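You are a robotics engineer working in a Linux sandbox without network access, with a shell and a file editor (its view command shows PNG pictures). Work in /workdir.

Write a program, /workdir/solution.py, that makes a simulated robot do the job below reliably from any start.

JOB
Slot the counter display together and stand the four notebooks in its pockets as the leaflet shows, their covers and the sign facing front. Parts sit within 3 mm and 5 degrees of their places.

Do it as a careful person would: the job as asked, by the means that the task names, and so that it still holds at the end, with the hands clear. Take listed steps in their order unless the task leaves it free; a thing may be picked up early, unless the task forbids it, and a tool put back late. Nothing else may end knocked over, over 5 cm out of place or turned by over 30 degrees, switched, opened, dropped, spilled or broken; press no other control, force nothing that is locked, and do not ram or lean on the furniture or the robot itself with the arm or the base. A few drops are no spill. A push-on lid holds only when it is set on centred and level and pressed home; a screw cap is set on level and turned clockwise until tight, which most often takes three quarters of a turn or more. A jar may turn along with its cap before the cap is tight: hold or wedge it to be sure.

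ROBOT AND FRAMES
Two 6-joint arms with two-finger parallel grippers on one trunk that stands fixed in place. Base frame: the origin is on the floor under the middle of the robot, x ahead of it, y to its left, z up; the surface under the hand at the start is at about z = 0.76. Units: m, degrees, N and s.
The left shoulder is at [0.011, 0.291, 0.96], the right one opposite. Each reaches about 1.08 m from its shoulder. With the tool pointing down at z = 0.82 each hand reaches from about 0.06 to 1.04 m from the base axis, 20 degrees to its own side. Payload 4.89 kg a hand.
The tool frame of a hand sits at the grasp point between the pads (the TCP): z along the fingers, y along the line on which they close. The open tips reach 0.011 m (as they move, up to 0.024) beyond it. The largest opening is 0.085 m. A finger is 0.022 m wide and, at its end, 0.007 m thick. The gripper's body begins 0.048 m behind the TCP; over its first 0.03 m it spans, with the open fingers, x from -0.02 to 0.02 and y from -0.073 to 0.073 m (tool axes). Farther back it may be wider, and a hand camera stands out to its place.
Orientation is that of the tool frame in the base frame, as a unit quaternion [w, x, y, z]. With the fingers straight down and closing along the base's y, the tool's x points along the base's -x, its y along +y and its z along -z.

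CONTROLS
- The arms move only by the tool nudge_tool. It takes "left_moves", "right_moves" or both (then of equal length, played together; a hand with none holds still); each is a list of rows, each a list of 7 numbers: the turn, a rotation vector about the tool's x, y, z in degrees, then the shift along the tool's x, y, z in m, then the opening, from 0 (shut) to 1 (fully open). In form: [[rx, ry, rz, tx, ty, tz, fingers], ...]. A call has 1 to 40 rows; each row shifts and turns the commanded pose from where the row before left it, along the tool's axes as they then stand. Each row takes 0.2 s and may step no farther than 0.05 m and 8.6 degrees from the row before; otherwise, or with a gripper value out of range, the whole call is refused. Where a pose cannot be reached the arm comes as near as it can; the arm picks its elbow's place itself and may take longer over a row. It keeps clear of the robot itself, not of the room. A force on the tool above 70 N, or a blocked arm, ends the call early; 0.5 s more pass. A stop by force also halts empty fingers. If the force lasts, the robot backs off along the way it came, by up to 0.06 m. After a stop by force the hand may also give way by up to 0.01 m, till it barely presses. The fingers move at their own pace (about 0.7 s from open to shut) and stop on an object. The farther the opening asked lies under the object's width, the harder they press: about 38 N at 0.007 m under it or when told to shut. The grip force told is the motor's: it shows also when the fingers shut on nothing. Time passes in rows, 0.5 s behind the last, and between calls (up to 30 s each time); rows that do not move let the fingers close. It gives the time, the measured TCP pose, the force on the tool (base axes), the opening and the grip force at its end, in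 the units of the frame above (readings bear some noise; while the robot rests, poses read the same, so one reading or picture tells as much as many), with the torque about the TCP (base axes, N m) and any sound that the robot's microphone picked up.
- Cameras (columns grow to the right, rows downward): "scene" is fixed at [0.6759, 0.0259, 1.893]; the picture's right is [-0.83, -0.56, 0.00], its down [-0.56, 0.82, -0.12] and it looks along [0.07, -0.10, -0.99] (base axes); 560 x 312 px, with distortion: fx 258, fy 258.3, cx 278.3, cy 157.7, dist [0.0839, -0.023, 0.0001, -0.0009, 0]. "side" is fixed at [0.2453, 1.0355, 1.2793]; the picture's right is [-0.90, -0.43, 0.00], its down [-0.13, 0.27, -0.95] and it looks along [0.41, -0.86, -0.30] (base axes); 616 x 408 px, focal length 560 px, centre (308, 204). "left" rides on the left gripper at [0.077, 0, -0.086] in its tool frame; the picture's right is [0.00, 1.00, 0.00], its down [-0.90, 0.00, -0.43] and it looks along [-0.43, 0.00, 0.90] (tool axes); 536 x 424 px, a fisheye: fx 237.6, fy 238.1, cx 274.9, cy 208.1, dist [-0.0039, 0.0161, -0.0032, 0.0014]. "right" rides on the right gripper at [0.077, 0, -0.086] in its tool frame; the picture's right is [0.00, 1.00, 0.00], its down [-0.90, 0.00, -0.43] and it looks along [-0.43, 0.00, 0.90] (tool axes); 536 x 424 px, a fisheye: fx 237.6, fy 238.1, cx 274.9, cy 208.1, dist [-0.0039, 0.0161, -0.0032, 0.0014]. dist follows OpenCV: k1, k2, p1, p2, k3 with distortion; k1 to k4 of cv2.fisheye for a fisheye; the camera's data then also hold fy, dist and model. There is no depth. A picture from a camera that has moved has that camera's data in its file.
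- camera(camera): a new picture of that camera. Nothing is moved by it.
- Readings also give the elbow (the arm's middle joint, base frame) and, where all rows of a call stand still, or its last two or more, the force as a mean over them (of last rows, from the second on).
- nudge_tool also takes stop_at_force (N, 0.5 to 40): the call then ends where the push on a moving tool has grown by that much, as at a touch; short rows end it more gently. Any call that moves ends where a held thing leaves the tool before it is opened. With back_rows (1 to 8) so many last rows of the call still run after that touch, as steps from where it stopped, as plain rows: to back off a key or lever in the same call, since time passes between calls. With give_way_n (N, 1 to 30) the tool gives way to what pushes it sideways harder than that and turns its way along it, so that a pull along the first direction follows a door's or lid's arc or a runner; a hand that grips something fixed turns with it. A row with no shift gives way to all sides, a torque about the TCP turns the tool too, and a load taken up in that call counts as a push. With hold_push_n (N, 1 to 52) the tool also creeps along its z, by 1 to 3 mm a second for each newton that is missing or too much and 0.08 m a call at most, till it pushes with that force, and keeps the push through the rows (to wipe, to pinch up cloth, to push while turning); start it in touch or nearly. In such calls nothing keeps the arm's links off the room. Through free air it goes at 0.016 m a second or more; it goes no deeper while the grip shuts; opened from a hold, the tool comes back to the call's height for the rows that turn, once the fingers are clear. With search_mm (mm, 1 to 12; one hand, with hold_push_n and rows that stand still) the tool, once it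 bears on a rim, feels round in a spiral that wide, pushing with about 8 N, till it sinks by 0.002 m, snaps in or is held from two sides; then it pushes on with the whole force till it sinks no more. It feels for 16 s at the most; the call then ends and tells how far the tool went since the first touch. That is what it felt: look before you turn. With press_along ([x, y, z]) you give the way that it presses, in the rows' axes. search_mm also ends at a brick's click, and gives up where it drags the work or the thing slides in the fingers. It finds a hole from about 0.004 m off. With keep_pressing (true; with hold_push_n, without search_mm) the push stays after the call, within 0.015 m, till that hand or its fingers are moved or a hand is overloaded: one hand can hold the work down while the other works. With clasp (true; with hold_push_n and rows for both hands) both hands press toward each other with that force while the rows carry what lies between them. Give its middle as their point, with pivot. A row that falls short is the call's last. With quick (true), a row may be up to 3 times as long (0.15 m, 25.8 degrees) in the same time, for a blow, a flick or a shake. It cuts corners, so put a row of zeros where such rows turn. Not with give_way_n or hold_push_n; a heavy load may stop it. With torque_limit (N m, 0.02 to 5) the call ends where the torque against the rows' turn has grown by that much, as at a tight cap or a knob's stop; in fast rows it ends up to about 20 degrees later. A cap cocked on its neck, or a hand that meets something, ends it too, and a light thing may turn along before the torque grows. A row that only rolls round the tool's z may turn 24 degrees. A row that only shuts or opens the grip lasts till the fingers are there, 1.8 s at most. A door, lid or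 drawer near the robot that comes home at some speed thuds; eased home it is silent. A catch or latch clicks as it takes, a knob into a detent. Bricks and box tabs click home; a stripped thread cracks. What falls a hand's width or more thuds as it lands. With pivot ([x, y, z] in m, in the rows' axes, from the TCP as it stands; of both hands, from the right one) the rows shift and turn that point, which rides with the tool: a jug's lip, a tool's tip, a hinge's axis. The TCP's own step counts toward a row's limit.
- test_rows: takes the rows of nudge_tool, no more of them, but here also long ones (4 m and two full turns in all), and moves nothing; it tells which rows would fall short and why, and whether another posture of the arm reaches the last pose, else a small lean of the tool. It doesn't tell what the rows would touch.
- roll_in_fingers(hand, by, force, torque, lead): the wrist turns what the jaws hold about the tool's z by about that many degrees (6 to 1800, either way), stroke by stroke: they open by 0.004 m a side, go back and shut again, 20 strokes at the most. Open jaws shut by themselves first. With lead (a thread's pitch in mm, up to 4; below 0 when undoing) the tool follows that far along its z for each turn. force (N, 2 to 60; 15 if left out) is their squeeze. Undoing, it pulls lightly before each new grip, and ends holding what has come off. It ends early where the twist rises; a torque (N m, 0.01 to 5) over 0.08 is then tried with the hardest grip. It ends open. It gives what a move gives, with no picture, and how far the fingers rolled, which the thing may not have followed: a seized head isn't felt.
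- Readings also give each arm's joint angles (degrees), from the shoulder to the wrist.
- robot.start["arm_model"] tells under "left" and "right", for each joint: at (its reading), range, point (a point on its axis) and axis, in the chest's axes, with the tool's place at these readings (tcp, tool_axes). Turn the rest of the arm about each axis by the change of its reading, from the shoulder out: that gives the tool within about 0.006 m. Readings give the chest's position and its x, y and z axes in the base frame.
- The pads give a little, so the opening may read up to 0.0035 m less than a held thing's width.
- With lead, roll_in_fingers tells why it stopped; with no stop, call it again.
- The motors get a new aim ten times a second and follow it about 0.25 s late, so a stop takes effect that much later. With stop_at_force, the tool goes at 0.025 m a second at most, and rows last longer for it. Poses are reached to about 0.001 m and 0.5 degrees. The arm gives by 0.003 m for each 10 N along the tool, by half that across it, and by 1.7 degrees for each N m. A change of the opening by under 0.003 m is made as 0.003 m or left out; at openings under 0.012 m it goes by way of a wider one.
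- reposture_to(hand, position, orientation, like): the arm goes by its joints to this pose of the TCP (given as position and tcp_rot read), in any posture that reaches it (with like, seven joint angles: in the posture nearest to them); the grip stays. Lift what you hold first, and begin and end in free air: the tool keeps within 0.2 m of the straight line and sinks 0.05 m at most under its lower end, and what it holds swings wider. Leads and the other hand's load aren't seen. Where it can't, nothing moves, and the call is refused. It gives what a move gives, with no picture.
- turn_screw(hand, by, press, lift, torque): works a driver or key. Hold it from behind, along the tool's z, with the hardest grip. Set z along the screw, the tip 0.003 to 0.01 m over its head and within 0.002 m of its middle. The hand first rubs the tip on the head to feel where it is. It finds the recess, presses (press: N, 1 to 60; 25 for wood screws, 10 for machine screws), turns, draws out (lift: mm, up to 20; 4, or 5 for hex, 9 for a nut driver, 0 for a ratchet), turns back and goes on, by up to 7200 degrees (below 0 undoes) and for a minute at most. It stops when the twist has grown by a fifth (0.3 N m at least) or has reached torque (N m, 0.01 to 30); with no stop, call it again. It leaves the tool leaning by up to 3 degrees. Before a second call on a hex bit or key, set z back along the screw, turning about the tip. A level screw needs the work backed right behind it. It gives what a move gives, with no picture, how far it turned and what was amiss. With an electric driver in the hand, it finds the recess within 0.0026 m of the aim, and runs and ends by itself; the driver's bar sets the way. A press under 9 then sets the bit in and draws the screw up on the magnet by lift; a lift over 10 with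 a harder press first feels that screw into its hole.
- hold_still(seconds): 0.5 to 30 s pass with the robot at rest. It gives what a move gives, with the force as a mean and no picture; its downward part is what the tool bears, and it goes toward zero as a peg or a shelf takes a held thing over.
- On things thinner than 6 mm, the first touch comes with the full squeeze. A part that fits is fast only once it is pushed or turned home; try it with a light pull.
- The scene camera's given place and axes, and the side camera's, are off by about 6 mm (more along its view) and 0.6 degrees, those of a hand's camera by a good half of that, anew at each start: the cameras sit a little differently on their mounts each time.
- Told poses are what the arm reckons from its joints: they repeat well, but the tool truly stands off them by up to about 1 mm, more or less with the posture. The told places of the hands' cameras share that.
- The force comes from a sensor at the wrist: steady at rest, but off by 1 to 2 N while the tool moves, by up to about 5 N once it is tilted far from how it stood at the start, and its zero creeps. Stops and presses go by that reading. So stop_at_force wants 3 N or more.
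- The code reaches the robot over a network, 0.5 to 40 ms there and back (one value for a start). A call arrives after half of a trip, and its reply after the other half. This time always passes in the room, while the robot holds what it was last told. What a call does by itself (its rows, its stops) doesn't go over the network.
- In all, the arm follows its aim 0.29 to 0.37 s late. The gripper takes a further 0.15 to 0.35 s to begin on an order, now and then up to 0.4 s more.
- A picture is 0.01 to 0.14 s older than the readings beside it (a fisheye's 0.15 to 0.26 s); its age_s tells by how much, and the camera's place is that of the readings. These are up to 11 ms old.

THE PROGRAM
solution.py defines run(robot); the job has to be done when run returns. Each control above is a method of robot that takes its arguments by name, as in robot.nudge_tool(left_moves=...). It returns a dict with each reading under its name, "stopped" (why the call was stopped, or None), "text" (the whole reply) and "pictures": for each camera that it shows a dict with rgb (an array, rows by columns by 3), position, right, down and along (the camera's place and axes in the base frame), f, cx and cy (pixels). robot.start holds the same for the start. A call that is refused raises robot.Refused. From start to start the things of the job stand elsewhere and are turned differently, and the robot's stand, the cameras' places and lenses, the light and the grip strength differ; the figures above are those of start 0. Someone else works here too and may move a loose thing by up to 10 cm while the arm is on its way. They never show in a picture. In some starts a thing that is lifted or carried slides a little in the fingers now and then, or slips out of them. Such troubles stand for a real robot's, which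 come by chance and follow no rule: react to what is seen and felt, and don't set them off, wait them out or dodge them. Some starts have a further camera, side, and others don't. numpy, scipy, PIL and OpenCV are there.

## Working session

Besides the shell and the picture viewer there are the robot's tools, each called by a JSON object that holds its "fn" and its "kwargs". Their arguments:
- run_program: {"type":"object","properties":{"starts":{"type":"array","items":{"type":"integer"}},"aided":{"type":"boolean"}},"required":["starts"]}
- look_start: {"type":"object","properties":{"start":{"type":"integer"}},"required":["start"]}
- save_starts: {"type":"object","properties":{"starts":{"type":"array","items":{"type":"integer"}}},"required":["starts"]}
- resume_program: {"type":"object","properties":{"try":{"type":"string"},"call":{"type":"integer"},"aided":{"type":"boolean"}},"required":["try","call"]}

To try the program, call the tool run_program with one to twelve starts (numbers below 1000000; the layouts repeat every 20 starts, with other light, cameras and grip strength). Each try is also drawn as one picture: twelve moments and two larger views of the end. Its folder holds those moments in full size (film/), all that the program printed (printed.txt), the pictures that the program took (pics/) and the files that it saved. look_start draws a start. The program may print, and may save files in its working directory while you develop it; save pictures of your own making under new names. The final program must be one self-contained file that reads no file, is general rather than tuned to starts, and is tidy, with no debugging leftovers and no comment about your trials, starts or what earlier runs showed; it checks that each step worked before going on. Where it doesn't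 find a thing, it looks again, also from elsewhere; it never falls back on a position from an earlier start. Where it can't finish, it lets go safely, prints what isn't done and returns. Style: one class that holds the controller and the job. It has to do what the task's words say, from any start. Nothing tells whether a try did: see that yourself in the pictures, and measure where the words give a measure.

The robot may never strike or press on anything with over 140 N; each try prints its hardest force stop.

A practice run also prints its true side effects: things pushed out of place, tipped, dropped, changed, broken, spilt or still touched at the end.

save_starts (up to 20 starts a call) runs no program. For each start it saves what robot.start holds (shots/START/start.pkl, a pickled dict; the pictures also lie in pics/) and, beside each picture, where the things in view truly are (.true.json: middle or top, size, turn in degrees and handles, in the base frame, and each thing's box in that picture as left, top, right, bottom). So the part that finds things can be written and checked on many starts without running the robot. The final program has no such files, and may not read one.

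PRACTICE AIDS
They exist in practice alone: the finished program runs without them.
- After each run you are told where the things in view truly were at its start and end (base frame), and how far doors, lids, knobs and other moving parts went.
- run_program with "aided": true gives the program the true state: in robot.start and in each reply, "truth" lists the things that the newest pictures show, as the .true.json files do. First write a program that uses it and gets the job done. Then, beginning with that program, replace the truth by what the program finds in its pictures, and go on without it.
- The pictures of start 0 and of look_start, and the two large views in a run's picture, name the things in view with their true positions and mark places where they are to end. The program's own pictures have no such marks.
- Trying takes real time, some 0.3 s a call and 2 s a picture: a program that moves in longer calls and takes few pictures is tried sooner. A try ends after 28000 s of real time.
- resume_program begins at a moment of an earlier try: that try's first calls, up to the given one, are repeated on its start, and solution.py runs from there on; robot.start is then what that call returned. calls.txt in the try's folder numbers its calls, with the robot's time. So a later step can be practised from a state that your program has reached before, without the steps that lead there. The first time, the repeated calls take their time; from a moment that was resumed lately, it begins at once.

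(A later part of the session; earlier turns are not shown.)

```bash
cd /workdir && cat src/z_dbg.py build.py ed.py track.py x21.py
```

```text
# ================================================================ DEBUG APPENDIX (not in the final program)
import os, pickle, sys, time, traceback
np.set_printoptions(precision=2, suppress=True, linewidth=200)
LOG = []


def all_bodies(J):
    return [J.base] + J.racks + J.parts


def all_seats(J):
    return [s for r in J.racks for s in r.seats] + [p.home for p in J.parts]


def dump_state(J):
    B, S = all_bodies(J), all_seats(J)
    idx = lambda L, x: next((i for i, y in enumerate(L) if y is x), None)
    return dict(bodies=[dict(pose=b.pose.copy(), on=idx(B, b.on), seat=idx(S, getattr(b, 'seat', None)), done=getattr(b, 'done', None)) for b in B],
                used=[idx(B, b) for b in J.bodies], table=J.table, aim=dict(J.aim), opening=dict(J.opening),
                held={h: v and dict(vars(v), part=idx(B, v.part)) for h, v in J.held.items()},
                mounts={h: m.pose.copy() for h, m in J.mounts.items()},
                reading={k: v for k, v in J.reading.items() if k not in ('pictures', 'truth')})


def load_state(J, d):
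    B, S = all_bodies(J), all_seats(J)
    for b, e in zip(B, d['bodies']):
        b.pose, b.on = e['pose'].copy(), None if e['on'] is None else B[e['on']]
        if e['done'] is not None:
            b.seat, b.done = None if e['seat'] is None else S[e['seat']], e['done']
    J.bodies = [B[i] for i in d['used']]
    J.table, J.aim, J.opening, J.reading = d['table'], dict(d['aim']), dict(d['opening']), d['reading']
    J.held = {h: v and Record(**dict(v, part=B[v['part']])) for h, v in d['held'].items()}
    for h in HANDS:
        J.mounts[h].pose = d['mounts'][h].copy()


def yaw_of(pose):
    return np.degrees(np.arctan2(pose[1, 0], pose[0, 0]))


def mmdeg(pose):
    s = to_step(pose)
    return '%s %s' % (s[:3] / MM, s[3:] / DEG)


class Spy:
    def __init__(self, robot):
        self.robot, self.start, self.Refused, self.n, self.truth, self.t = robot, robot.start, robot.Refused, 0, None, 0
        self.known = {}

    def __getattr__(self, name):
        def call(**k):
            r = getattr(self.robot, name)(**k)
            self.n += 1
            self.t = r.get('time', self.t)
            if r.get('truth'):
                self.truth = r['truth']
                for t in self.truth:
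                    if 'holder' in t['name'] or 'base' in t['name']:
                        old = self.known.get(t['name'], t)
                        if np.linalg.norm(np.subtract(t['centre'], old['centre'])) > 0.0035 or abs(t['yaw'] - old['yaw']) > 1.5:
                            LOG.append('[%3d %4.0fs] ### MOVED %s %s %s -> %s %s' % (self.n, self.t, t['name'], old['centre'], old['yaw'], t['centre'], t['yaw']))
                            print(LOG[-1])
                    self.known[t['name']] = t
            return r
        return call


class Debug(DisplayBuilder):
    depth, npic, ncase = 0, 0, 0

    def log(self, *a):
        line = '[%3d %4.0fs] ' % (self.robot.n, self.robot.t) + ' '.join(map(str, a))
        LOG.append(line)
        if '!!!' in line or line.endswith('END'):
            print(line[:200], flush=True)

    def case(self, kind, state, **more):
        self.ncase += 1
        pickle.dump(dict(kind=kind, before=state, after=dump_state(self), **more), open('case_%03d_%s.pkl' % (self.ncase, kind), 'wb'))

    def look(self, hand):
        view = super().look(hand)
        self.npic += 1
        view.index = self.npic
        lens = dict(view.lens, rgb=cv2.imencode('.png', view.lens['rgb'])[1])
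        pickle.dump(dict(lens=lens, hand=hand, balls=view.balls, truth=self.robot.truth), open('view_%03d.pkl' % self.npic, 'wb'))
        return view

    def send(self, paths, **options):
        r = super().send(paths, **options)
        for hand, poses in paths.items():
            e = inverse(poses[-1]) @ self.tool(hand)
            d, a = apart(poses[-1], self.tool(hand))
            lines = [l for l in self.reading['text'].split('\n') if l.split(':')[0] not in self.reading and l.strip()]
            if (r and not (options.get('stop_at_force') and 'changed by' in r and (self.held[hand] or not self.opening[hand]))) or (not r and (d > 2.5 * MM or a > 0.8)) or lines:
                self.log('  send', hand, len(poses), {k: v for k, v in options.items() if k != 'press_along'}, 'err', mmdeg(e), 'F', self.force(hand), 'gap %.1f' % (self.gap(hand) / MM), (r or '')[:110], [l[:200] for l in lines if not r or r not in l])
        return r

    def versus(self, body):
        if not self.robot.truth:
            return ''
        key = body.name.replace('rack', 'holder').split()
        c = carry(body.pose, (body.shape.low + body.shape.high) / 2)
        T = [t for t in self.robot.truth if key[-1] in t['name'] and (key[0] in t['name'] or key[-1] == 'cheek') and ('holder' in t['name']) == ('holder' in key)]
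        if not T:
            return ''
        t = min(T, key=lambda t: np.linalg.norm(c - t['centre']))
        return 'vs truth %s yaw %.1f tilt %s' % ((c - t['centre']) / MM, (yaw_of(body.pose) - t['yaw'] + 45) % 90 - 45, t.get('tilt'))

    def find(self, views, body, near=None):
        s = dump_state(self)
        r = super().find(views, body, near)
        self.case('find', s, views=[v.index for v in views], body=body.name, near=near)
        self.log('find', body.name, 'score %.2f' % r, body.pose[:3, 3] / MM, '%.1f' % yaw_of(body.pose), self.versus(body), 'case', self.ncase)
        return r

    def locate(self, views, body):
        s, p = dump_state(self), body.pose
        r = super().locate(views, body)
        self.case('locate', s, views=[v.index for v in views], body=body.name)
        m = family(body, self.bodies)
        self.log('locate', body.name, r, 'agree', agreement(views, m, self.bodies, np.eye(4)[None])[:, 0], 'sup', np.array([b.support for b in m]), 'moved', mmdeg(inverse(p) @ body.pose), self.versus(body), 'case', self.ncase)
        return r

    def calibrate(self, hand):
        s, n = dump_state(self), self.npic
        try:
            super().calibrate(hand)
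        finally:
            self.case('calibrate', s, views=list(range(n + 1, self.npic + 1)), hand=hand)
            self.log('calibrate', hand, mmdeg(self.mounts[hand].pose), 'base', self.base.pose[:3, 3] / MM, 'sup %.2f' % self.base.support, self.versus(self.base), 'case', self.ncase)

    def measure_hold(self, hand, seat):
        s, n, hold = dump_state(self), self.npic, self.held[hand]
        p, b = hold.pose, seat.on.pose
        try:
            super().measure_hold(hand, seat)
        finally:
            self.case('hold', s, views=list(range(n + 1, self.npic + 1)), hand=hand, seat=[i for i, x in enumerate(all_seats(self)) if x is seat][0])
            part = hold.part
            self.log('hold', part.name, 'vs seat', mmdeg(inverse(seat.on.pose @ seat.pose) @ part.pose), '| in hand', mmdeg(inverse(p) @ hold.pose), '| holder', mmdeg(inverse(b) @ seat.on.pose), 'sup %.2f %.2f' % (part.support, seat.on.support), 'case', self.ncase)

    def lower(self, hand, seat, level, force):
        f, part = self.force(hand), self.held[hand].part
        super().lower(hand, seat, level, force)
        self.log('lower', force, 'vs seat', mmdeg(inverse(seat.on.pose @ seat.pose) @ part.pose), 'dF', self.force(hand) - f)

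    def press(self, tools, force):
        r = super().press(tools, force)
        self.log('press', force, '-> %.1f' % (r / MM), *['%s %.1f d %s F %s' % (h, (inverse(t) @ self.tool(h))[2, 3] / t[2, 2] / MM, (self.tool(h) - t)[:2, 3] / MM, self.force(h)) for h, t in tools.items()], (self.reading['stopped'] or '')[:34])
        return r

    def seated(self, views, part):
        s = dump_state(self)
        r = super().seated(views, part)
        self.case('seated', s, views=[v.index for v in views], body=part.name)
        self.log('seated', part.name, r, mmdeg(inverse(part.seat.on.pose @ part.seat.pose) @ part.pose), 'sup %.2f' % part.support, self.versus(part), 'case', self.ncase)
        return r

    def finals(self, word):
        self.robot.camera(camera='scene')
        T = self.robot.truth or []
        T = T + [t for k, t in self.robot.known.items() if all(u['name'] != k for u in T)]
        B = [t for t in T if t['name'] == 'display base']
        for p in self.parts if B else []:
            home = shift(*B[0]['centre'][:2], TABLE) @ turn('z', B[0]['yaw'] + 90) @ p.home.pose
            c = carry(home, (p.shape.low + p.shape.high) / 2)
            t = min(T, key=lambda t: np.linalg.norm(c - t['centre']) + (p.name.split()[-1] not in t['name']))
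            self.log(word, p.name, (t['centre'] - c) / MM, 'tilt', t.get('tilt'), t['foot_top_z'])

    def settle(self):
        pickle.dump(dump_state(self), open('state_%03d.pkl' % self.robot.n, 'wb'))
        self.log('=== SETTLE')
        self.finals('before')
        super().settle()

    def get_past(self, hand, seat):
        r = super().get_past(hand, seat)
        self.log('!!! get_past', r)
        return r

    def grip(self, part, seat):
        hand = super().grip(part, seat)
        g = self.held[hand].grasp
        self.log('grip', hand, 'x %d z %d lean %d flip %d' % (g[0, 3] / MM, (g[2, 3] - part.shape.high[2]) / MM, round(np.degrees(np.arctan2(g[0, 2], -g[2, 2]))), g[1, 1] < 0), 'gap %.1f force %s' % (self.gap(hand) / MM, self.reading[hand + '_grasp_force']))
        return hand

    def move(self, part, seat):
        pickle.dump(dump_state(self), open('state_%03d.pkl' % self.robot.n, 'wb'))
        plan = self.plan_grasp(part, seat)
        g = getattr(plan, 'grasp', np.eye(4))
        self.log('=== MOVE', part.name, 'to', seat.on.name, getattr(plan, 'hand', None), 'x %d z %d lean %d flip %d cost %.2f' % (g[0, 3] / MM, (g[2, 3] - part.shape.high[2]) / MM, round(np.degrees(np.arctan2(g[0, 2], -g[2, 2]))), g[1, 1] < 0, plan.cost))
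        try:
            return super().move(part, seat)
        except Exception as e:
            self.log('!!! FAIL', repr(e))
            raise


def guarded(J):
    try:
        J.work()
    except Exception:
        J.log(traceback.format_exc())
    pickle.dump(dump_state(J), open('state_end.pkl', 'wb'))
    try:
        J.finals('final')
    except Exception:
        print(traceback.format_exc())
    J.log('END')
    sys.stdout.flush()
    open('log.txt', 'w').write('\n'.join(LOG) + '\n')


def run(robot):
    pickle.dump({k: v for k, v in robot.start.items()}, open('start.pkl', 'wb'))
    guarded(Debug(Spy(robot)))


def resumed(robot, run, state):
    start = pickle.load(open('/workdir/runs/%s/start.pkl' % run, 'rb'))
    spy = Spy(robot)
    spy.start = start
    J = Debug(spy)
    pickle.dump(start, open('start.pkl', 'wb'))
    d = pickle.load(open('/workdir/runs/%s/%s' % (run, state), 'rb'))
    load_state(J, d.get('after', d))
    if state.startswith('state_') and state[6:9].isdigit():
        spy.n = int(state[6:9])
    return J
import sys,glob,pickle,os
core=''.join(open(f).read() for f in sorted(glob.glob('/workdir/src/[a-y]_*.py')))
if len(sys.argv)>1 and sys.argv[1]=='final': out=core
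else:
    out=core+open('/workdir/src/z_dbg.py').read()
    if len(sys.argv)>1 and sys.argv[1]=='resume':
        run=os.path.basename(sorted(glob.glob('/workdir/runs/%s*'%sys.argv[2]))[-1])
        out+='\n\ndef run(robot):\n    J = resumed(robot, %r, %r)\n    J.prepare = lambda: None\n    guarded(J)\n'%(run,'state_%03d.pkl'%int(sys.argv[3]))
        print(run)
    elif len(sys.argv)>1: out+='\n\n'+open(sys.argv[1]).read()
compile(out,'solution.py','exec'); open('/workdir/solution.py','w').write(out); print(len(out.splitlines()),'lines')
def sub(f,*pairs):
    s=open(f).read()
    for a,b in pairs:
        assert s.count(a)==1,(s.count(a),a)
        s=s.replace(a,b)
    open(f,'w').write(s)
def cut(f,start,end,new):
    s=open(f).read(); i=s.index(start); j=s.index(end,i) if end else len(s)
    open(f,'w').write(s[:i]+new+s[j:])
A,B,C,D,E,Z=['/workdir/src/'+n for n in ('a_geo.py','b_robot.py','c_vis.py','d_ctl.py','e_job.py','z_dbg.py')]
import sys,glob,pickle,numpy as np
run=sorted(glob.glob('runs/%s*'%sys.argv[1]))[-1]; words=sys.argv[2:]
last={}
for f in sorted(glob.glob(run+'/view_*.pkl')):
    d=pickle.load(open(f,'rb'))
    for t in d['truth'] or []:
        if any(w in t['name'] for w in words):
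            key=t['name']+(str(round(t['centre'][1]*20)) if 'cheek' in t['name'] else '')
            v=(t['centre'],t['yaw'],t.get('tilt'),t.get('foot_top_z'))
            if last.get(key)!=v and abs(t['centre'][1])<0.23: print(f[-7:-4],t['name'],*v)
            last[key]=v
def poll(J, word, near, cam='right'):
    J.robot.camera(camera=cam)
    T = [t for t in J.robot.truth if word in t['name'] and 'holder' not in t['name']]
    t = min(T, key=lambda t: np.linalg.norm(np.subtract(t['centre'], near)))
    J.log('truth', t)
    return t

def run(robot):
    J = resumed(robot, '015_start1', 'state_047.pkl')
    try:
        hand = 'right'
        part = J.parts[0]
        J.bodies = [b for b in J.bodies if b is not part]
        J.opening[hand] = 0
        J.line(hand, shift(z=0.12) @ J.aim[hand])
        c = np.array([0.836, -0.24, 0.762])
        J.look_at(hand, c, DOWN, 0.25)
        t = poll(J, 'cheek', c)
        for gap, force, move in ((0, 5, shift(0.03, 0)), (0, 12, shift(-0.03, 0)), (0.05, 6, shift(0.0, 0.03)), (0.05, 6, turn('z', 30)), (0.05, 15, turn('z', -30))):
            c = np.array(t['centre'])
            tool = frame(c + (0, 0, 0.002 + finger_tip(gap))) @ DOWN
            J.travel(hand, shift(z=0.02) @ tool, gap)
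            r = J.line(hand, shift(z=-0.02) @ tool, 0.003, 0, stop_at_force=3)
            J.log('touch', mmdeg(inverse(tool) @ J.tool(hand)), J.force(hand), r)
            J.send(hand, [J.aim[hand]] * 5, hold_push_n=force)
            J.log('push', mmdeg(inverse(tool) @ J.tool(hand)), J.force(hand), J.gap(hand), J.reading['text'][-400:])
            p = frame(J.aim[hand][:3, 3])
            J.line(hand, p @ move @ inverse(p) @ J.aim[hand], 0.005, hold_push_n=force)
            J.log('drag', gap, force, mmdeg(move), '->', mmdeg(inverse(tool) @ J.tool(hand)), J.force(hand), J.reading[hand + '_wrist_torque'], J.gap(hand))
            J.line(hand, shift(z=0.04) @ J.aim[hand], 0.01)
            t = poll(J, 'cheek', c)
    except Exception:
        J.log(traceback.format_exc())
    print('\n'.join(l[:600] for l in LOG))
```

```bash
cd /workdir && ls runs | tail -30; for s in 4 6 7; do echo "== $s"; python3 track.py 017_start$s panel sign | head -70; done
```

```text
005_start9
006_start9
007_start9
008_start9
009_start9
010_start9
011_start9
012_start9
013_start0
013_start2
013_start5
013_start8
014_start8
015_start1
015_start10
015_start11
015_start12
015_start3
015_start4
015_start6
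015_start7
016_start1
017_start10
017_start13
017_start14
017_start15
017_start16
017_start4
017_start6
017_start7
== 4
038 low cross panel [0.769, 0.07, 0.874] -90.0 0 [0.847, 0.902]
040 low cross panel [0.769, 0.07, 0.857] -90.0 0 [0.829, 0.885]
042 low cross panel [0.768, 0.069, 0.808] -90.0 2 [0.78, 0.836]
045 medium cross panel [0.784, 0.071, 0.898] -90.0 0 [0.857, 0.939]
047 medium cross panel [0.785, 0.069, 0.882] -90.0 0 [0.841, 0.923]
049 low cross panel [0.768, 0.07, 0.811] -90.0 2 [0.781, 0.842]
049 medium cross panel [0.784, 0.069, 0.82] -90.0 2 [0.78, 0.86]
060 tall cross panel [0.801, 0.07, 0.925] -90.0 0 [0.872, 0.978]
062 tall cross panel [0.801, 0.07, 0.907] -90.0 0 [0.854, 0.96]
064 low cross panel [0.768, 0.069, 0.81] -90.0 2 [0.781, 0.84]
064 medium cross panel [0.784, 0.068, 0.82] -90.0 1 [0.78, 0.86]
064 tall cross panel [0.8, 0.067, 0.835] -90.0 1 [0.78, 0.889]
079 tall cross panel [0.8, 0.067, 0.835] -90.0 1 [0.781, 0.889]
087 low cross panel [0.768, 0.069, 0.811] -90.0 2 [0.781, 0.84]
095 medium cross panel [0.784, 0.068, 0.82] -90.0 0 [0.78, 0.86]
095 tall cross panel [0.8, 0.068, 0.835] -90.0 1 [0.781, 0.889]
099 display sign [0.831, 0.07, 0.992] -90.0 0 [0.879, 1.105]
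101 display sign [0.83, 0.068, 0.975] -90.0 0 [0.862, 1.088]
103 low cross panel [0.768, 0.07, 0.813] -90.0 3 [0.78, 0.845]
103 medium cross panel [0.784, 0.069, 0.82] -90.0 0 [0.78, 0.86]
103 tall cross panel [0.8, 0.069, 0.837] -90.0 1 [0.784, 0.891]
103 display sign [0.831, 0.068, 0.893] -90.0 0 [0.78, 1.005]
== 6
040 low cross panel [0.719, 0.021, 0.874] -90.0 0 [0.846, 0.901]
042 low cross panel [0.718, 0.02, 0.857] -90.0 0 [0.829, 0.885]
044 low cross panel [0.718, 0.019, 0.808] -90.0 1 [0.78, 0.835]
047 medium cross panel [0.733, 0.02, 0.9] -90.0 0 [0.859, 0.94]
049 medium cross panel [0.734, 0.02, 0.882] -90.0 0 [0.842, 0.923]
051 medium cross panel [0.734, 0.019, 0.821] -90.0 1 [0.78, 0.862]
063 tall cross panel [0.751, 0.019, 0.924] -90.0 0 [0.871, 0.978]
065 tall cross panel [0.75, 0.019, 0.907] -90.0 0 [0.854, 0.959]
067 low cross panel [0.718, 0.019, 0.808] -90.0 1 [0.78, 0.836]
067 tall cross panel [0.75, 0.019, 0.834] -90.0 1 [0.78, 0.887]
076 tall cross panel [0.75, 0.018, 0.834] -90.0 1 [0.78, 0.888]
106 display sign [0.78, 0.017, 0.991] -90.0 0 [0.878, 1.104]
108 display sign [0.78, 0.019, 0.975] -90.0 0 [0.862, 1.088]
110 low cross panel [0.718, 0.02, 0.809] -90.0 1 [0.78, 0.838]
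110 tall cross panel [0.75, 0.02, 0.836] -90.0 1 [0.783, 0.889]
110 display sign [0.78, 0.019, 0.893] -90.0 0 [0.78, 1.005]
== 7
040 low cross panel [0.668, 0.121, 0.873] -90.0 0 [0.846, 0.901]
042 low cross panel [0.668, 0.119, 0.858] -90.0 0 [0.83, 0.885]
044 low cross panel [0.668, 0.12, 0.808] -90.0 2 [0.78, 0.835]
047 medium cross panel [0.684, 0.12, 0.899] -90.0 0 [0.859, 0.939]
049 medium cross panel [0.685, 0.12, 0.882] -90.0 0 [0.842, 0.923]
051 low cross panel [0.668, 0.12, 0.81] -90.0 2 [0.78, 0.839]
051 medium cross panel [0.684, 0.119, 0.82] -90.0 2 [0.78, 0.86]
062 tall cross panel [0.7, 0.12, 0.925] -90.0 0 [0.873, 0.978]
064 tall cross panel [0.701, 0.121, 0.908] -90.0 0 [0.855, 0.96]
066 tall cross panel [0.7, 0.12, 0.907] -90.0 0 [0.854, 0.959]
068 low cross panel [0.668, 0.12, 0.808] -90.0 1 [0.78, 0.836]
068 medium cross panel [0.684, 0.119, 0.82] -90.0 1 [0.78, 0.86]
068 tall cross panel [0.7, 0.119, 0.834] -90.0 1 [0.78, 0.887]
087 low cross panel [0.668, 0.12, 0.808] -90.0 1 [0.78, 0.837]
087 tall cross panel [0.7, 0.119, 0.834] -90.0 1 [0.781, 0.888]
103 low cross panel [0.668, 0.12, 0.809] -90.0 2 [0.78, 0.838]
103 medium cross panel [0.684, 0.12, 0.82] -90.0 1 [0.78, 0.86]
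103 tall cross panel [0.7, 0.119, 0.835] -90.0 1 [0.782, 0.888]
107 display sign [0.73, 0.12, 0.992] -90.0 0 [0.879, 1.105]
109 display sign [0.731, 0.119, 0.976] -90.0 0 [0.863, 1.088]
111 low cross panel [0.668, 0.12, 0.81] -90.0 2 [0.78, 0.841]
111 tall cross panel [0.7, 0.12, 0.836] -90.0 1 [0.783, 0.89]
111 display sign [0.73, 0.12, 0.893] -90.0 0 [0.78, 1.005]
```

```bash
cd /workdir && cat runs/017_start6*/log.txt | cut -c1-230 | sed -n '/MOVE low panel/,$p' | head -190
```

```text
[132  300s] === MOVE low panel to base left x 20 z 0 lean 0 flip 0 cost 0.34
[136  312s] locate panel rack True agree [0.9  0.73] sup [0.53 0.89 0.78 0.82 0.79] moved [-0.86 -1.04  0.95] [ 0.01 -0.1  -0.19] vs truth [-0.45 -0.4  -0.83] yaw 0.1 tilt 0 case 29
[139  320s] locate panel rack True agree [0.96 0.74] sup [0.68 0.85 0.87 0.84 0.08] moved [0.27 0.67 0.04] [0.14 0.05 0.09] vs truth [ 0.21 -0.62 -0.79] yaw 0.2 tilt 0 case 30
[142  326s] grip left x 20 z 0 lean 0 flip 0 gap 4.0 force 29.3
[150  351s] hold low panel vs seat [-0.56  0.85 66.01] [ 0.05 -0.07 -0.33] | in hand [-0.98 -0.28  0.48] [ 0.06 -0.09 -0.16] | holder [-0.46  0.66  1.95] [-0.04 -0.01  0.11] sup 0.82 0.71 case 31
[153  353s] hold low panel vs seat [ 0.14 -0.09 49.61] [ 0.02 -0.08  0.14] | in hand [0.43 0.17 0.33] [-0.07 -0.01  0.17] | holder [ 0.35 -0.01  0.2 ] [0.   0.04 0.02] sup 0.84 0.69 case 32
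[154  356s] lower 4 vs seat [ 0.29  0.05 38.27] [0.02 0.08 0.3 ] dF [-0.3 -0.7  0.7]
[155  360s]   send left 18 {'stop_at_force': 13} err [-0.16  0.09 -3.07] [-0.19 -0.9   0.05] F [-1.1  1.4  8.9] gap 4.0  []
[155  360s] lower 13 vs seat [1.3  0.29 0.33] [ 0.19 -0.9   0.14] dF [-0.8  1.9  8.1]
[157  366s]   send left 13 {'stop_at_force': 4} err [-0.49 -0.03  3.38] [0.15 0.73 0.03] F [-0.1  0.6  0. ] gap 12.0  []
[166  398s] press 14 -> -0.4 left -0.4 d [0.52 0.27] F [0.3 0.5 2.4] right -1.4 d [ 0.39 -0.06] F [ 0.5 -1.2  2.1] stopped in row 10 (left hand): the
[174  418s] locate base True agree [0.89 0.68] sup [0.75 0.87 0.74 0.69 0.72] moved [-0.47  0.21 -0.3 ] [ 0.07  0.1  -0.01] vs truth [-0.22 -0.02 -0.12] yaw 0.0 tilt 0 case 33
[174  418s] seated low panel True [ 0.33 -0.58  0.2 ] [-1.58 -0.    0.09] sup 0.86 vs truth [ 0.17  0.7  -0.53] yaw 0.1 tilt 1 case 34
[174  418s] === MOVE medium panel to base left x 20 z 3 lean 0 flip 0 cost 0.68
[176  425s] locate panel rack True agree [0.89 0.75] sup [0.67 0.85 0.78 0.81] moved [-0.3  -0.23 -0.53] [-0.11 -0.02 -0.04] vs truth [-0.02 -0.33 -1.32] yaw 0.1 tilt 0 case 35
[179  434s] locate panel rack True agree [0.93 0.77] sup [0.76 0.79 0.87 0.65] moved [ 0.04 -0.04  0.26] [-0.17 -0.03  0.05] vs truth [-0.01 -0.37 -1.05] yaw 0.2 tilt 0 case 36
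[182  440s] grip left x 20 z 3 lean 0 flip 0 gap 4.0 force 29.3
[188  458s] hold medium panel vs seat [-0.14 -0.65 79.42] [-0.14  0.28  0.17] | in hand [ 0.13 -0.27  0.99] [ 0.06  0.27 -0.1 ] | holder [-0.14 -0.2   0.16] [ 0.03 -0.05 -0.  ] sup 0.86 0.77 case 37
[191  460s] hold medium panel vs seat [-0.87  0.02 62.31] [-0.2   0.39  0.15] | in hand [-0.21  0.05 -0.04] [-0.06  0.11 -0.01] | holder [ 0.19 -0.13  0.07] [ 0.   -0.    0.01] sup 0.84 0.84 case 38
[192  464s] lower 4 vs seat [-0.22 -0.28 49.66] [-0.37  0.23  0.07] dF [-0.4 -1.7  1.1]
[193  468s] lower 13 vs seat [ 3.61 -0.01 14.92] [ 0.04 -0.18 -0.09] dF [ 0.7  0.2 -0.5]
[194  470s]   send left 3 {} err [-3.04 -0.08 -0.49] [-0.22 -0.38  0.06] F [0.2 1.1 0.3] gap 12.0  []
[202  496s] press 14 -> 3.2 left 3.2 d [-0.06  2.39] F [0.6 3.7 2.4] right 0.8 d [-0.52 -0.04] F [ 0.2 -0.9  1. ] stopped in row 13 (left hand): the
[203  498s] press 14 -> 1.3 left 1.3 d [-0.16  0.59] F [0.4 0.3 1.6] right -0.9 d [-0.42 -0.24] F [ 0.2 -1.4  1.8] stopped in row 5 (left hand): the 
[209  512s] locate base True agree [0.95 0.62] sup [0.61 0.85 0.42 0.5  0.69 0.63] moved [-0.35 -0.33  0.13] [-0.05  0.   -0.02] vs truth [-0.37 -0.61  0.09] yaw -0.0 tilt 0 case 39
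[209  512s] seated medium panel False [0. 0. 0.] [ 0. -0.  0.] sup 0.49 vs truth [-0.45  0.55 -0.95] yaw -0.1 tilt 1 case 40
[211  516s] locate base True agree [0.94 0.61] sup [0.63 0.84 0.62 0.61 0.62 0.63] moved [ 0.93 -0.17 -0.52] [-0.    0.08  0.  ] vs truth [ 0.49 -0.6  -0.48] yaw -0.1 tilt 0 case 41
[211  516s] seated medium panel True [ 1.58 -0.14  0.13] [-0.65 -0.35  0.48] sup 0.54 vs truth [ 0.78 -0.89 -1.13] yaw 0.4 tilt 1 case 42
[211  516s] === MOVE sign to panel rack left x 0 z -47 lean 0 flip 0 cost 0.07
[214  526s] locate panel rack True agree [0.69 0.69] sup [0.79 0.77 0.53] moved [-0.28  0.2   0.1 ] [ 0.09  0.1  -0.06] vs truth [ 0.14 -0.1  -0.96] yaw 0.1 tilt 0 case 43
[217  532s] locate panel rack True agree [0.78 0.76] sup [0.77 0.77 0.85] moved [-0.11 -0.11 -0.13] [-0.   -0.01  0.02] vs truth [ 0.02  0.   -1.09] yaw 0.2 tilt 0 case 44
[220  540s] grip left x 0 z -47 lean 0 flip 0 gap 4.0 force 29.7
[227  561s] hold sign vs seat [-0.39 -0.72 41.91] [-0.3   0.28 -0.15] | in hand [0.06 0.06 0.25] [ 0.14  0.3  -0.12] | holder [0.17 0.08 0.99] [ 0.14  0.04 -0.01] sup 0.81 0.67 case 45
[230  563s] hold sign vs seat [ 0.5   0.53 25.12] [ 0.13 -0.02 -0.22] | in hand [-0.29  0.05  0.33] [-0.05  0.06 -0.03] | holder [-0.36  0.43  0.1 ] [-0.01  0.01  0.05] sup 0.74 0.68 case 46
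[231  566s] lower 4 vs seat [ 0.48  0.11 12.32] [ 0.13 -0.02 -0.22] dF [-0.8  0.2  0. ]
[232  568s] lower 4 vs seat [0.78 0.4  0.92] [ 0.05  0.06 -0.39] dF [ 0.4 -0.3  1.9]
[236  575s] seated sign True [0.34 0.41 0.35] [ 0.02  0.09 -0.25] sup 0.81 vs truth [-0.25  0.61  0.01] yaw -0.0 tilt 0 case 47
[236  575s] === MOVE tall panel to base left x 0 z 3 lean 0 flip 0 cost 0.60
[240  587s] locate panel rack True agree [0.94 0.78] sup [0.57 0.55 0.91] moved [ 0.22 -0.1   0.12] [-0.09 -0.04 -0.12] vs truth [ 0.13 -0.19 -0.6 ] yaw 0.1 tilt 0 case 48
[243  595s] locate panel rack True agree [0.93 0.74] sup [0.74 0.84 0.78] moved [ 0.08 -0.03 -0.15] [ 0.01 -0.03  0.05] vs truth [ 0.1  -0.27 -0.76] yaw 0.2 tilt 0 case 49
[246  601s] grip left x 0 z 3 lean 0 flip 0 gap 4.0 force 29.3
[252  618s] hold tall panel vs seat [ 0.32  0.67 91.12] [-0.22 -0.5  -0.36] | in hand [ 0.11 -0.13 -0.15] [ 0.05 -0.05 -0.08] | holder [-0.44  0.25  0.12] [ 0.14 -0.16  0.04] sup 0.79 0.76 case 50
[255  620s] hold tall panel vs seat [-0.36  0.34 73.43] [0.16 0.13 0.13] | in hand [-0.3   0.41  0.1 ] [-0.    0.22  0.  ] | holder [0.14 0.31 0.08] [-0.   -0.02 -0.  ] sup 0.79 0.73 case 51
[256  624s] lower 4 vs seat [-0.08  0.68 62.83] [0.24 0.21 0.13] dF [-0.3 -0.4  2.7]
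[257  629s] lower 13 vs seat [ 1.5   0.86 16.44] [ 0.41 -0.11  0.05] dF [-0.2 -0.6 -2.4]
[270  665s] press 14 -> 3.3 left 3.3 d [ 0.8  -0.17] F [0.1 1.3 1.1] right 1.1 d [-0.11 -0.71] F [-0.1  0.   0.8] stopped in row 14 (left hand): the
[271  667s] press 14 -> 2.4 left 2.4 d [0.4  0.43] F [-0.2  1.9  3.7] right -0.2 d [0.09 0.19] F [-0.9 -1.2  2.8] stopped in row 5 (left hand): the 
[272  669s] press 26 -> 0.9 left 0.9 d [0.9  0.83] F [2.1 1.4 4.5] right -0.6 d [0.49 0.19] F [-0.2 -0.8  3.9] stopped in row 8 (left hand): the 
[278  683s] locate base True agree [0.95 0.68] sup [0.56 0.81 0.79 0.61 0.44 0.52 0.54] moved [ 0.24 -0.81 -0.28] [-0.02  0.15  0.06] vs truth [ 0.31 -0.83 -0.36] yaw 0.0 tilt 0 case 52
[278  683s] seated tall panel True [ 0.16  0.39 -0.58] [0.66 0.78 0.49] sup 0.63 vs truth [ 0.05 -0.68 -2.07] yaw 0.5 tilt 1 case 53
[278  683s] === MOVE green notebook to base right x 0 z 0 lean 0 flip 1 cost 0.09
[281  694s] locate notebook rack True agree [0.75 0.69] sup [0.65 0.77 0.72 0.7  0.54] moved [-1.46 -0.87  0.97] [-0.05 -0.01  0.08] vs truth [-1.89 -1.26 -0.75] yaw 0.2 tilt 0 case 54
[284  702s] locate notebook rack True agree [0.78 0.7 ] sup [0.54 0.72 0.59 0.74 0.72] moved [0.38 0.14 0.16] [-0.04  0.01 -0.29] vs truth [-1.72 -1.64 -0.59] yaw -0.1 tilt 0 case 55
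[287  708s] grip right x 0 z 0 lean 0 flip 1 gap 7.3 force 33.2
[292  727s] hold green notebook vs seat [ -0.9   -0.85 101.53] [-0.53  0.07  0.16] | in hand [ 0.87 -0.64  0.1 ] [-0.33 -0.19  0.05] | holder [ 0.02 -1.96 -1.44] [ 0.01 -0.06 -0.15] sup 0.73 0.80 case 56
[295  730s] hold green notebook vs seat [ 0.98  1.18 83.3 ] [ 0.72 -0.05  0.06] | in hand [0.35 0.27 0.02] [ 0.26 -0.1  -0.13] | holder [-0.13  0.27 -0.03] [-0.06  0.1  -0.04] sup 0.75 0.81 case 57
[298  731s] hold green notebook vs seat [-0.74  0.42 83.25] [0.1  0.37 0.1 ] | in hand [-0.48 -0.31  0.42] [-0.21  0.18  0.07] | holder [ 0.1  -0.02  0.06] [-0.   -0.01  0.04] sup 0.65 0.82 case 58
[299  735s] lower 4 vs seat [-0.92  0.55 70.55] [0.1  0.37 0.1 ] dF [0.4 0.7 0.2]
[300  737s] lower 4 vs seat [-1.4   0.38 54.95] [0.02 0.45 0.1 ] dF [-0.1 -0.3  0.5]
[302  741s] lower 4 vs seat [ 2.65 -0.1  41.75] [-0.22  0.05  0.09] dF [ 0.8 -0.7  1.3]
[303  742s] !!! get_past True
[304  747s] lower 4 vs seat [0.43 0.61 0.45] [ 0.02 -0.2   0.09] dF [-0.7 -0.1  0.3]
[308  752s] seated green notebook True [-0.68 -1.21  0.1 ] [-0.11  0.09  0.12] sup 0.70 vs truth [-2.09 -0.27 -1.83] yaw -0.1 tilt 0 case 59
[308  752s] === MOVE red notebook to base right x 0 z -11 lean 0 flip 1 cost 0.09
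[315  770s] locate notebook rack True agree [0.77 0.72] sup [0.59 0.54 0.79 0.61] moved [-0.11  1.81 -0.73] [ 0.05 -0.02 -0.26] vs truth [ 0.06 -1.47 -1.33] yaw -0.4 tilt 0 case 60
[318  778s] locate notebook rack True agree [0.72 0.63] sup [0.58 0.53 0.61 0.59] moved [-0.12 -1.24 -0.22] [-0.02 -0.    0.27] vs truth [-1.17 -1.38 -1.54] yaw -0.1 tilt 0 case 61
[321  785s] grip right x 0 z -11 lean 0 flip 1 gap 7.3 force 32.7
[328  806s] hold red notebook vs seat [  1.61   0.79 100.14] [ 0.12 -0.41  0.22] | in hand [ 0.78 -0.09  0.81] [-0.   -0.31  0.02] | holder [-0.46  0.1   0.07] [-0.07 -0.   -0.02] sup 0.77 0.75 case 62
[331  808s] hold red notebook vs seat [ 0.74 -0.98 83.88] [-0.72  0.2  -0.38] | in hand [-0.25 -1.    0.08] [-0.41  0.34 -0.13] | holder [ 0.18 -0.21 -0.23] [-0.01 -0.02 -0.02] sup 0.80 0.72 case 63
[334  810s] hold red notebook vs seat [-0.13 -0.94 82.77] [-0.65  0.13  0.  ] | in hand [-0.03 -0.59  0.09] [-0.34  0.23 -0.07] | holder [ 0.15  0.39 -0.06] [ 0.05 -0.    0.03] sup 0.83 0.76 case 64
[335  814s] lower 4 vs seat [ 0.1  -1.4  70.88] [-0.81  0.13  0.  ] dF [-0.3 -0.1  0.3]
[336  821s] lower 4 vs seat [-0.12 -0.71  0.77] [-0.65  0.29  0.  ] dF [ 1.2 -0.5  0.8]
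[340  826s] seated red notebook True [0.57 0.69 0.28] [ 0.11 -0.2  -1.42] sup 0.58 vs truth [-0.49 -1.76 -1.86] yaw -1.6 tilt 0 case 65
[340  826s] === MOVE purple notebook to base right x 0 z 0 lean 0 flip 1 cost 0.27
[346  842s] locate notebook rack True agree [0.92 0.71] sup [0.59 0.75 0.68] moved [ 0.03 -0.27 -0.63] [ 0.    0.   -0.13] vs truth [-1.44 -1.41 -2.18] yaw -0.3 tilt 0 case 66
[350  853s] locate notebook rack True agree [0.9 0.7] sup [0.61 0.66 0.82] moved [ 0.   -0.36  0.2 ] [-0.12 -0.04  0.05] vs truth [-1.75 -1.41 -1.98] yaw -0.2 tilt 0 case 67
[353  859s] grip right x 0 z 0 lean 0 flip 1 gap 7.3 force 33.0
[358  875s] hold purple notebook vs seat [ 1.02  1.03 95.85] [ 0.2  -0.01 -0.23] | in hand [0.63 0.22 2.23] [ 0.1  -0.04 -0.2 ] | holder [ 0.28 -0.06  0.83] [-0.07 -0.11  0.06] sup 0.78 0.70 case 68
[361  877s] hold purple notebook vs seat [ 0.53  0.47 77.62] [ 0.21 -0.02 -0.24] | in hand [ 0.24  0.06 -0.34] [ 0.01 -0.02 -0.05] | holder [-0.05 -0.21 -0.03] [-0.02  0.01 -0.05] sup 0.81 0.76 case 69
[362  881s] lower 4 vs seat [ 0.33  0.68 65.92] [ 0.21 -0.02 -0.24] dF [-0.2  0.3  0.1]
[363  887s] lower 4 vs seat [-0.23  1.31  1.02] [ 0.29  0.06 -0.24] dF [ 0.4 -0.2  0.9]
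[367  892s] seated purple notebook True [0.09 1.91 0.26] [ 0.49 -0.19  0.04] sup 0.83 vs truth [ 0.35 -1.52 -1.54] yaw -0.2 tilt 0 case 70
[367  892s] === MOVE orange notebook to base right x 0 z 0 lean -15 flip 1 cost 0.53
[371  904s] locate notebook rack True agree [0.85 0.74] sup [0.75 0.65] moved [0.01 1.39 0.85] [ 0.09  0.04 -0.11] vs truth [ 0.61 -1.39 -1.14] yaw -0.3 tilt 0 case 71
[374  912s] locate notebook rack True agree [0.81 0.72] sup [0.64 0.48] moved [-0.46 -0.62 -1.29] [-0.09 -0.01  0.12] vs truth [ 0.01 -0.94 -2.43] yaw -0.2 tilt 0 case 72
[377  918s] grip right x 0 z 0 lean -15 flip 1 gap 7.3 force 32.8
[383  938s] hold orange notebook vs seat [ 1.63 -0.62 96.95] [-0.17 -0.07  0.08] | in hand [ 1.45 -0.08  1.71] [-0.14  0.04 -0.07] | holder [-0.43  0.03 -0.14] [0.02 0.04 0.13] sup 0.75 0.74 case 73
[386  940s] hold orange notebook vs seat [-0.48  0.45 77.85] [0.1  0.19 0.22] | in hand [-0.05  0.01 -0.07] [ 0.06 -0.16  0.01] | holder [-0.15 -0.15  0.13] [-0.   -0.05 -0.08] sup 0.75 0.77 case 74
[387  943s] lower 4 vs seat [-0.47  0.47 65.95] [0.1  0.19 0.22] dF [0.  0.4 0.2]
[388  946s] lower 4 vs seat [-0.04  0.21 37.05] [0.18 0.27 0.21] dF [ 0.  -0.5  1.4]
[390  950s] lower 4 vs seat [ 2.78 -0.06 24.05] [0.1  0.19 0.22] dF [-0.4 -0.7  0.4]
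[391  952s] !!! get_past True
[392  955s] lower 4 vs seat [1.34 0.16 0.26] [-0.14 -0.15 -0.32] dF [-0.4  0.9  1.1]
[396  960s] seated orange notebook True [ 1.18 -0.41 -0.01] [-0.23 -0.19 -0.64] sup 0.76 vs truth [-0.25 -1.75 -1.93] yaw -0.8 tilt 0 case 75
[396  960s] === MOVE sign to base left x 0 z -32 lean 15 flip 0 cost 0.21
[401  975s] locate panel rack True agree [0.78 0.73] sup [0.62 0.83] moved [ 0.05  0.02 -0.41] [0.11 0.05 0.01] vs truth [ 0.1  -0.32 -1.17] yaw 0.2 tilt 0 case 76
[404  982s] locate panel rack True agree [0.86 0.75] sup [0.8  0.76] moved [-0.55  0.07  0.75] [-0.03  0.01 -0.04] vs truth [ 0.12  0.23 -0.42] yaw 0.1 tilt 0 case 77
[407  990s] grip left x 0 z -32 lean 15 flip 0 gap 4.0 force 29.6
[412 1005s] hold sign vs seat [ 2.63 -0.24 98.73] [ 0.09 -0.08 -0.43] | in hand [ 0.36 -0.02  0.56] [ 0.03  0.07 -0.1 ] | holder [0.25 1.91 1.57] [ 0.06 -0.01  0.19] sup 0.71 0.62 case 78
[415 1008s] hold sign vs seat [-0.21  0.25 82.77] [ 0.13 -0.03  0.02] | in hand [-0.36 -0.12 -0.07] [ 0.04 -0.03  0.02] | holder [-0.18  0.14 -0.03] [ 0.   -0.02  0.06] sup 0.72 0.65 case 79
[416 1011s] lower 4 vs seat [ 0.49  0.2  70.67] [ 0.05 -0.11  0.01] dF [0.4 0.  0.4]
[417 1018s]   send left 31 {'stop_at_force': 13} err [-1.93  0.04 -2.73] [-0.08 -0.3  -0.01] F [ 1.2 -0.7  7.1] gap 4.0  []
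[417 1018s] lower 13 vs seat [2.44 0.56 0.87] [ 0.13 -0.35  0.02] dF [ 0.4 -1.8  6.6]
[419 1025s]   send left 20 {'stop_at_force': 4} err [-0.16  0.37  2.92] [ 0.25  0.26 -0.04] F [0.7 1.2 0.5] gap 12.0  []
[425 1046s] press 14 -> -0.2 left -0.2 d [0.27 0.85] F [1.3 1.9 3.9] right -0.6 d [0.54 0.51] F [-0.3  0.5  3.5] stopped in row 10 (left hand): the
[430 1057s] locate base True agree [0.84 0.77] sup [0.47 0.78 0.54 0.55 0.7  0.7  0.78 0.56 0.76 0.51 0.47 0.39] moved [ 0.56 -0.73 -0.06] [-0.09  0.02 -0.09] vs truth [ 0.41 -0.91 -0.5 ] yaw -0.0 tilt 0 case 80
[430 1057s] seated sign True [ 0.49 -0.18  0.07] [-0.15 -0.16 -0.32] sup 0.71 vs truth [ 0.81 -0.08 -1.17] yaw -0.3 tilt 0 case 81
[430 1057s] === SETTLE
[431 1057s] before left cheek [ 0. -1.  0.] tilt 1 [0.764, 0.86]
[431 1057s] before middle cheek [ 0. -1.  0.] tilt 1 [0.764, 0.86]
[431 1057s] before right cheek [ 0. -1.  0.] tilt 1 [0.764, 0.861]
[431 1057s] before low panel [0.  0.  1.5] tilt 1 [0.78, 0.838]
[431 1057s] before medium panel [ 0. -1.  1.] tilt 1 [0.78, 0.862]
[431 1057s] before tall panel [0.  0.  3.5] tilt 1 [0.783, 0.889]
[431 1057s] before green notebook [ 1.25 -1.5   0.  ] tilt 0 [0.78, 0.926]
[431 1057s] before red notebook [ 1.25 -0.5   0.  ] tilt 0 [0.78, 0.926]
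[431 1057s] before purple notebook [ 1.25 -0.5   0.  ] tilt 0 [0.81, 0.956]
[431 1057s] before orange notebook [ 0.25 -1.5   0.  ] tilt 0 [0.81, 0.956]
[431 1057s] before sign [ 0.  -1.   0.5] tilt 0 [0.78, 1.005]
[433 1063s]   send left 3 {} err [ -6.85 -10.17 -20.14] [ 1.46 -1.14  0.5 ] F [-2.2 -1.9 46.3] gap 10.7  []
[436 1072s] press 14 -> 41.7 left 41.7 d [2.96 1.66] F [-2.8  3.   9.2] right 11.9 d [ 0.8 -0.2] F [ 0.1 -3.4  2.5] stopped in row 5 (left hand): the 
[437 1074s] press 14 -> 41.5 left 41.5 d [2.86 1.76] F [-2.6  2.9  5.6] right 11.3 d [ 0.6 -0.6] F [-0.5 -3.6  3.6] stopped in row 5 (left hand): the 
[438 1076s] press 26 -> 39.0 left 39.0 d [4.26 1.56] F [1.6 2.5 1.2] right 10.0 d [ 1.  -0.8] F [ 0.6 -4.   2.9] stopped in row 7 (left hand): the 
[439 1081s] press 40 -> 3.9 left 3.9 d [2.76 1.16] F [-4.   3.5  8.3] right 0.4 d [ 2.  -7.2] F [-1.4 -5.4  6.3] stopped in row 21 (left hand): the
[440 1083s]   send left 4 {} err [-2.13  3.64  1.88] [ 1.74 -1.26  0.87] F [0.9 1.8 1.2] gap 0.0  []
[440 1083s]   send right 4 {} err [ 1.82 -6.15 -2.34] [-0.43 -1.64 -0.38] F [ 1.  -0.7  1.5] gap 0.0  []
[440 1083s] === SETTLE
[441 1083s] before left cheek [4. 1. 4.] tilt 5 [0.764, 0.867]
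[441 1083s] before middle cheek [3. 1. 4.] tilt 5 [0.764, 0.867]
[441 1083s] before right cheek [3. 2. 4.] tilt 5 [0.764, 0.867]
[441 1083s] before low panel [3.  1.  6.5] tilt 7 [0.786, 0.842]
[441 1083s] before medium panel [4. 2. 6.] tilt 7 [0.784, 0.867]
[441 1083s] before tall panel [5.  1.  2.5] tilt 6 [0.783, 0.888]
[441 1083s] before green notebook [9.25 0.5  0.  ] tilt 7 [0.78, 0.926]
[441 1083s] before red notebook [9.25 0.5  0.  ] tilt 10 [0.78, 0.925]
[441 1083s] before purple notebook [12.25  0.5  -1.  ] tilt 9 [0.81, 0.955]
[441 1083s] before orange notebook [12.25  2.5  -1.  ] tilt 9 [0.81, 0.955]
[441 1083s] before sign [11.   1.   0.5] tilt 5 [0.781, 1.005]
[446 1094s] press 14 -> 3.5 left 3.5 d [-0.24  0.26] F [0.3 1.3 2. ] right 1.2 d [ 0.3 -1.2] F [-0.2 -3.6  4.2] stopped in row 9 (left hand): the 
[447 1095s] press 14 -> 3.3 left 3.3 d [-0.64  0.26] F [-0.7  2.5  3.3] right 0.7 d [ 0.8 -1.1] F [ 0.5 -2.9  3.2] stopped in row 5 (left hand): the 
[448 1097s] press 26 -> 2.7 left 2.7 d [-1.04  0.26] F [-2.4  1.5  6.3] right -0.2 d [-0.3 -1.4] F [-0.1 -3.3  5.1] stopped in row 7 (left hand): the 
[449 1100s] press 40 -> 1.9 left 1.9 d [-1.74  0.76] F [-5.3  2.7  9.2] right -1.3 d [-1.3 -1.2] F [-2.8 -4.5  7.7] stopped in row 10 (left hand): the
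[450 1101s]   send left 4 {} err [0.91 1.71 2.88] [-0.19  0.03  0.04] F [0.8 1.6 1.1] gap 0.0  []
[450 1101s]   send right 4 {} err [ 0.76 -0.74  3.39] [-0.15  0.22 -0.14] F [ 1.  -1.6  1.1] gap 0.0  []
[450 1101s] === SETTLE
[451 1101s] before left cheek [1. 1. 1.] tilt 1 [0.764, 0.861]
[451 1101s] before middle cheek [1. 1. 1.] tilt 1 [0.764, 0.861]
[451 1101s] before right cheek [1. 1. 1.] tilt 1 [0.764, 0.861]
[451 1101s] before low panel [1.  1.  0.5] tilt 1 [0.781, 0.836]
[451 1101s] before medium panel [ 1.  1. -0.] tilt 0 [0.78, 0.86]
[451 1101s] before tall panel [1.  1.  0.5] tilt 2 [0.78, 0.885]
[451 1101s] before green notebook [0.25 0.5  0.  ] tilt 0 [0.78, 0.926]
[451 1101s] before red notebook [-0.75  0.5   0.  ] tilt 1 [0.78, 0.926]
[451 1101s] before purple notebook [-2.75  1.5   0.  ] tilt 4 [0.81, 0.956]
[451 1101s] before orange notebook [-3.75  2.5   0.  ] tilt 4 [0.81, 0.956]
[451 1101s] before sign [1.  1.  0.5] tilt 0 [0.78, 1.005]
[456 1112s] press 14 -> 1.3 left 1.3 d [0.96 1.36] F [1.2 2.4 3.1] right -1.4 d [-0.4 -1. ] F [ 0.5 -2.5  3. ] stopped in row 10 (left hand): the
[460 1126s] press 14 -> 0.7 left 0.7 d [0.21 0.27] F [-0.4  3.1  3.2] right -1.3 d [ 0.35 -0.72] F [ 0.1 -1.2  3.4] stopped in row 10 (left hand): the
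[466 1144s] press 14 -> 0.5 left 0.5 d [0.85 0.26] F [1.5 1.2 2.6] right -0.9 d [ 0.4  -0.12] F [ 0.4 -0.2  2.1] stopped in row 10 (left hand): the
[472 1159s] final left cheek [1. 1. 0.] tilt 1 [0.764, 0.861]
[472 1159s] final middle cheek [1. 1. 0.] tilt 1 [0.764, 0.861]
[472 1159s] final right cheek [1. 1. 0.] tilt 1 [0.764, 0.861]
[472 1159s] final low panel [1.  1.  0.5] tilt 2 [0.78, 0.835]
[472 1159s] final medium panel [ 1.  1. -0.] tilt 1 [0.78, 0.86]
[472 1159s] final tall panel [1.  1.  0.5] tilt 2 [0.78, 0.885]
[472 1159s] final green notebook [0.25 0.5  0.  ] tilt 0 [0.78, 0.926]
[472 1159s] final red notebook [-0.75  0.5   0.  ] tilt 1 [0.78, 0.926]
[472 1159s] final purple notebook [4.25 1.5  0.  ] tilt 2 [0.81, 0.956]
[472 1159s] final orange notebook [5.25 2.5  0.  ] tilt 3 [0.81, 0.956]
[472 1159s] final sign [1.  1.  0.5] tilt 0 [0.78, 1.005]
[472 1159s] END
```

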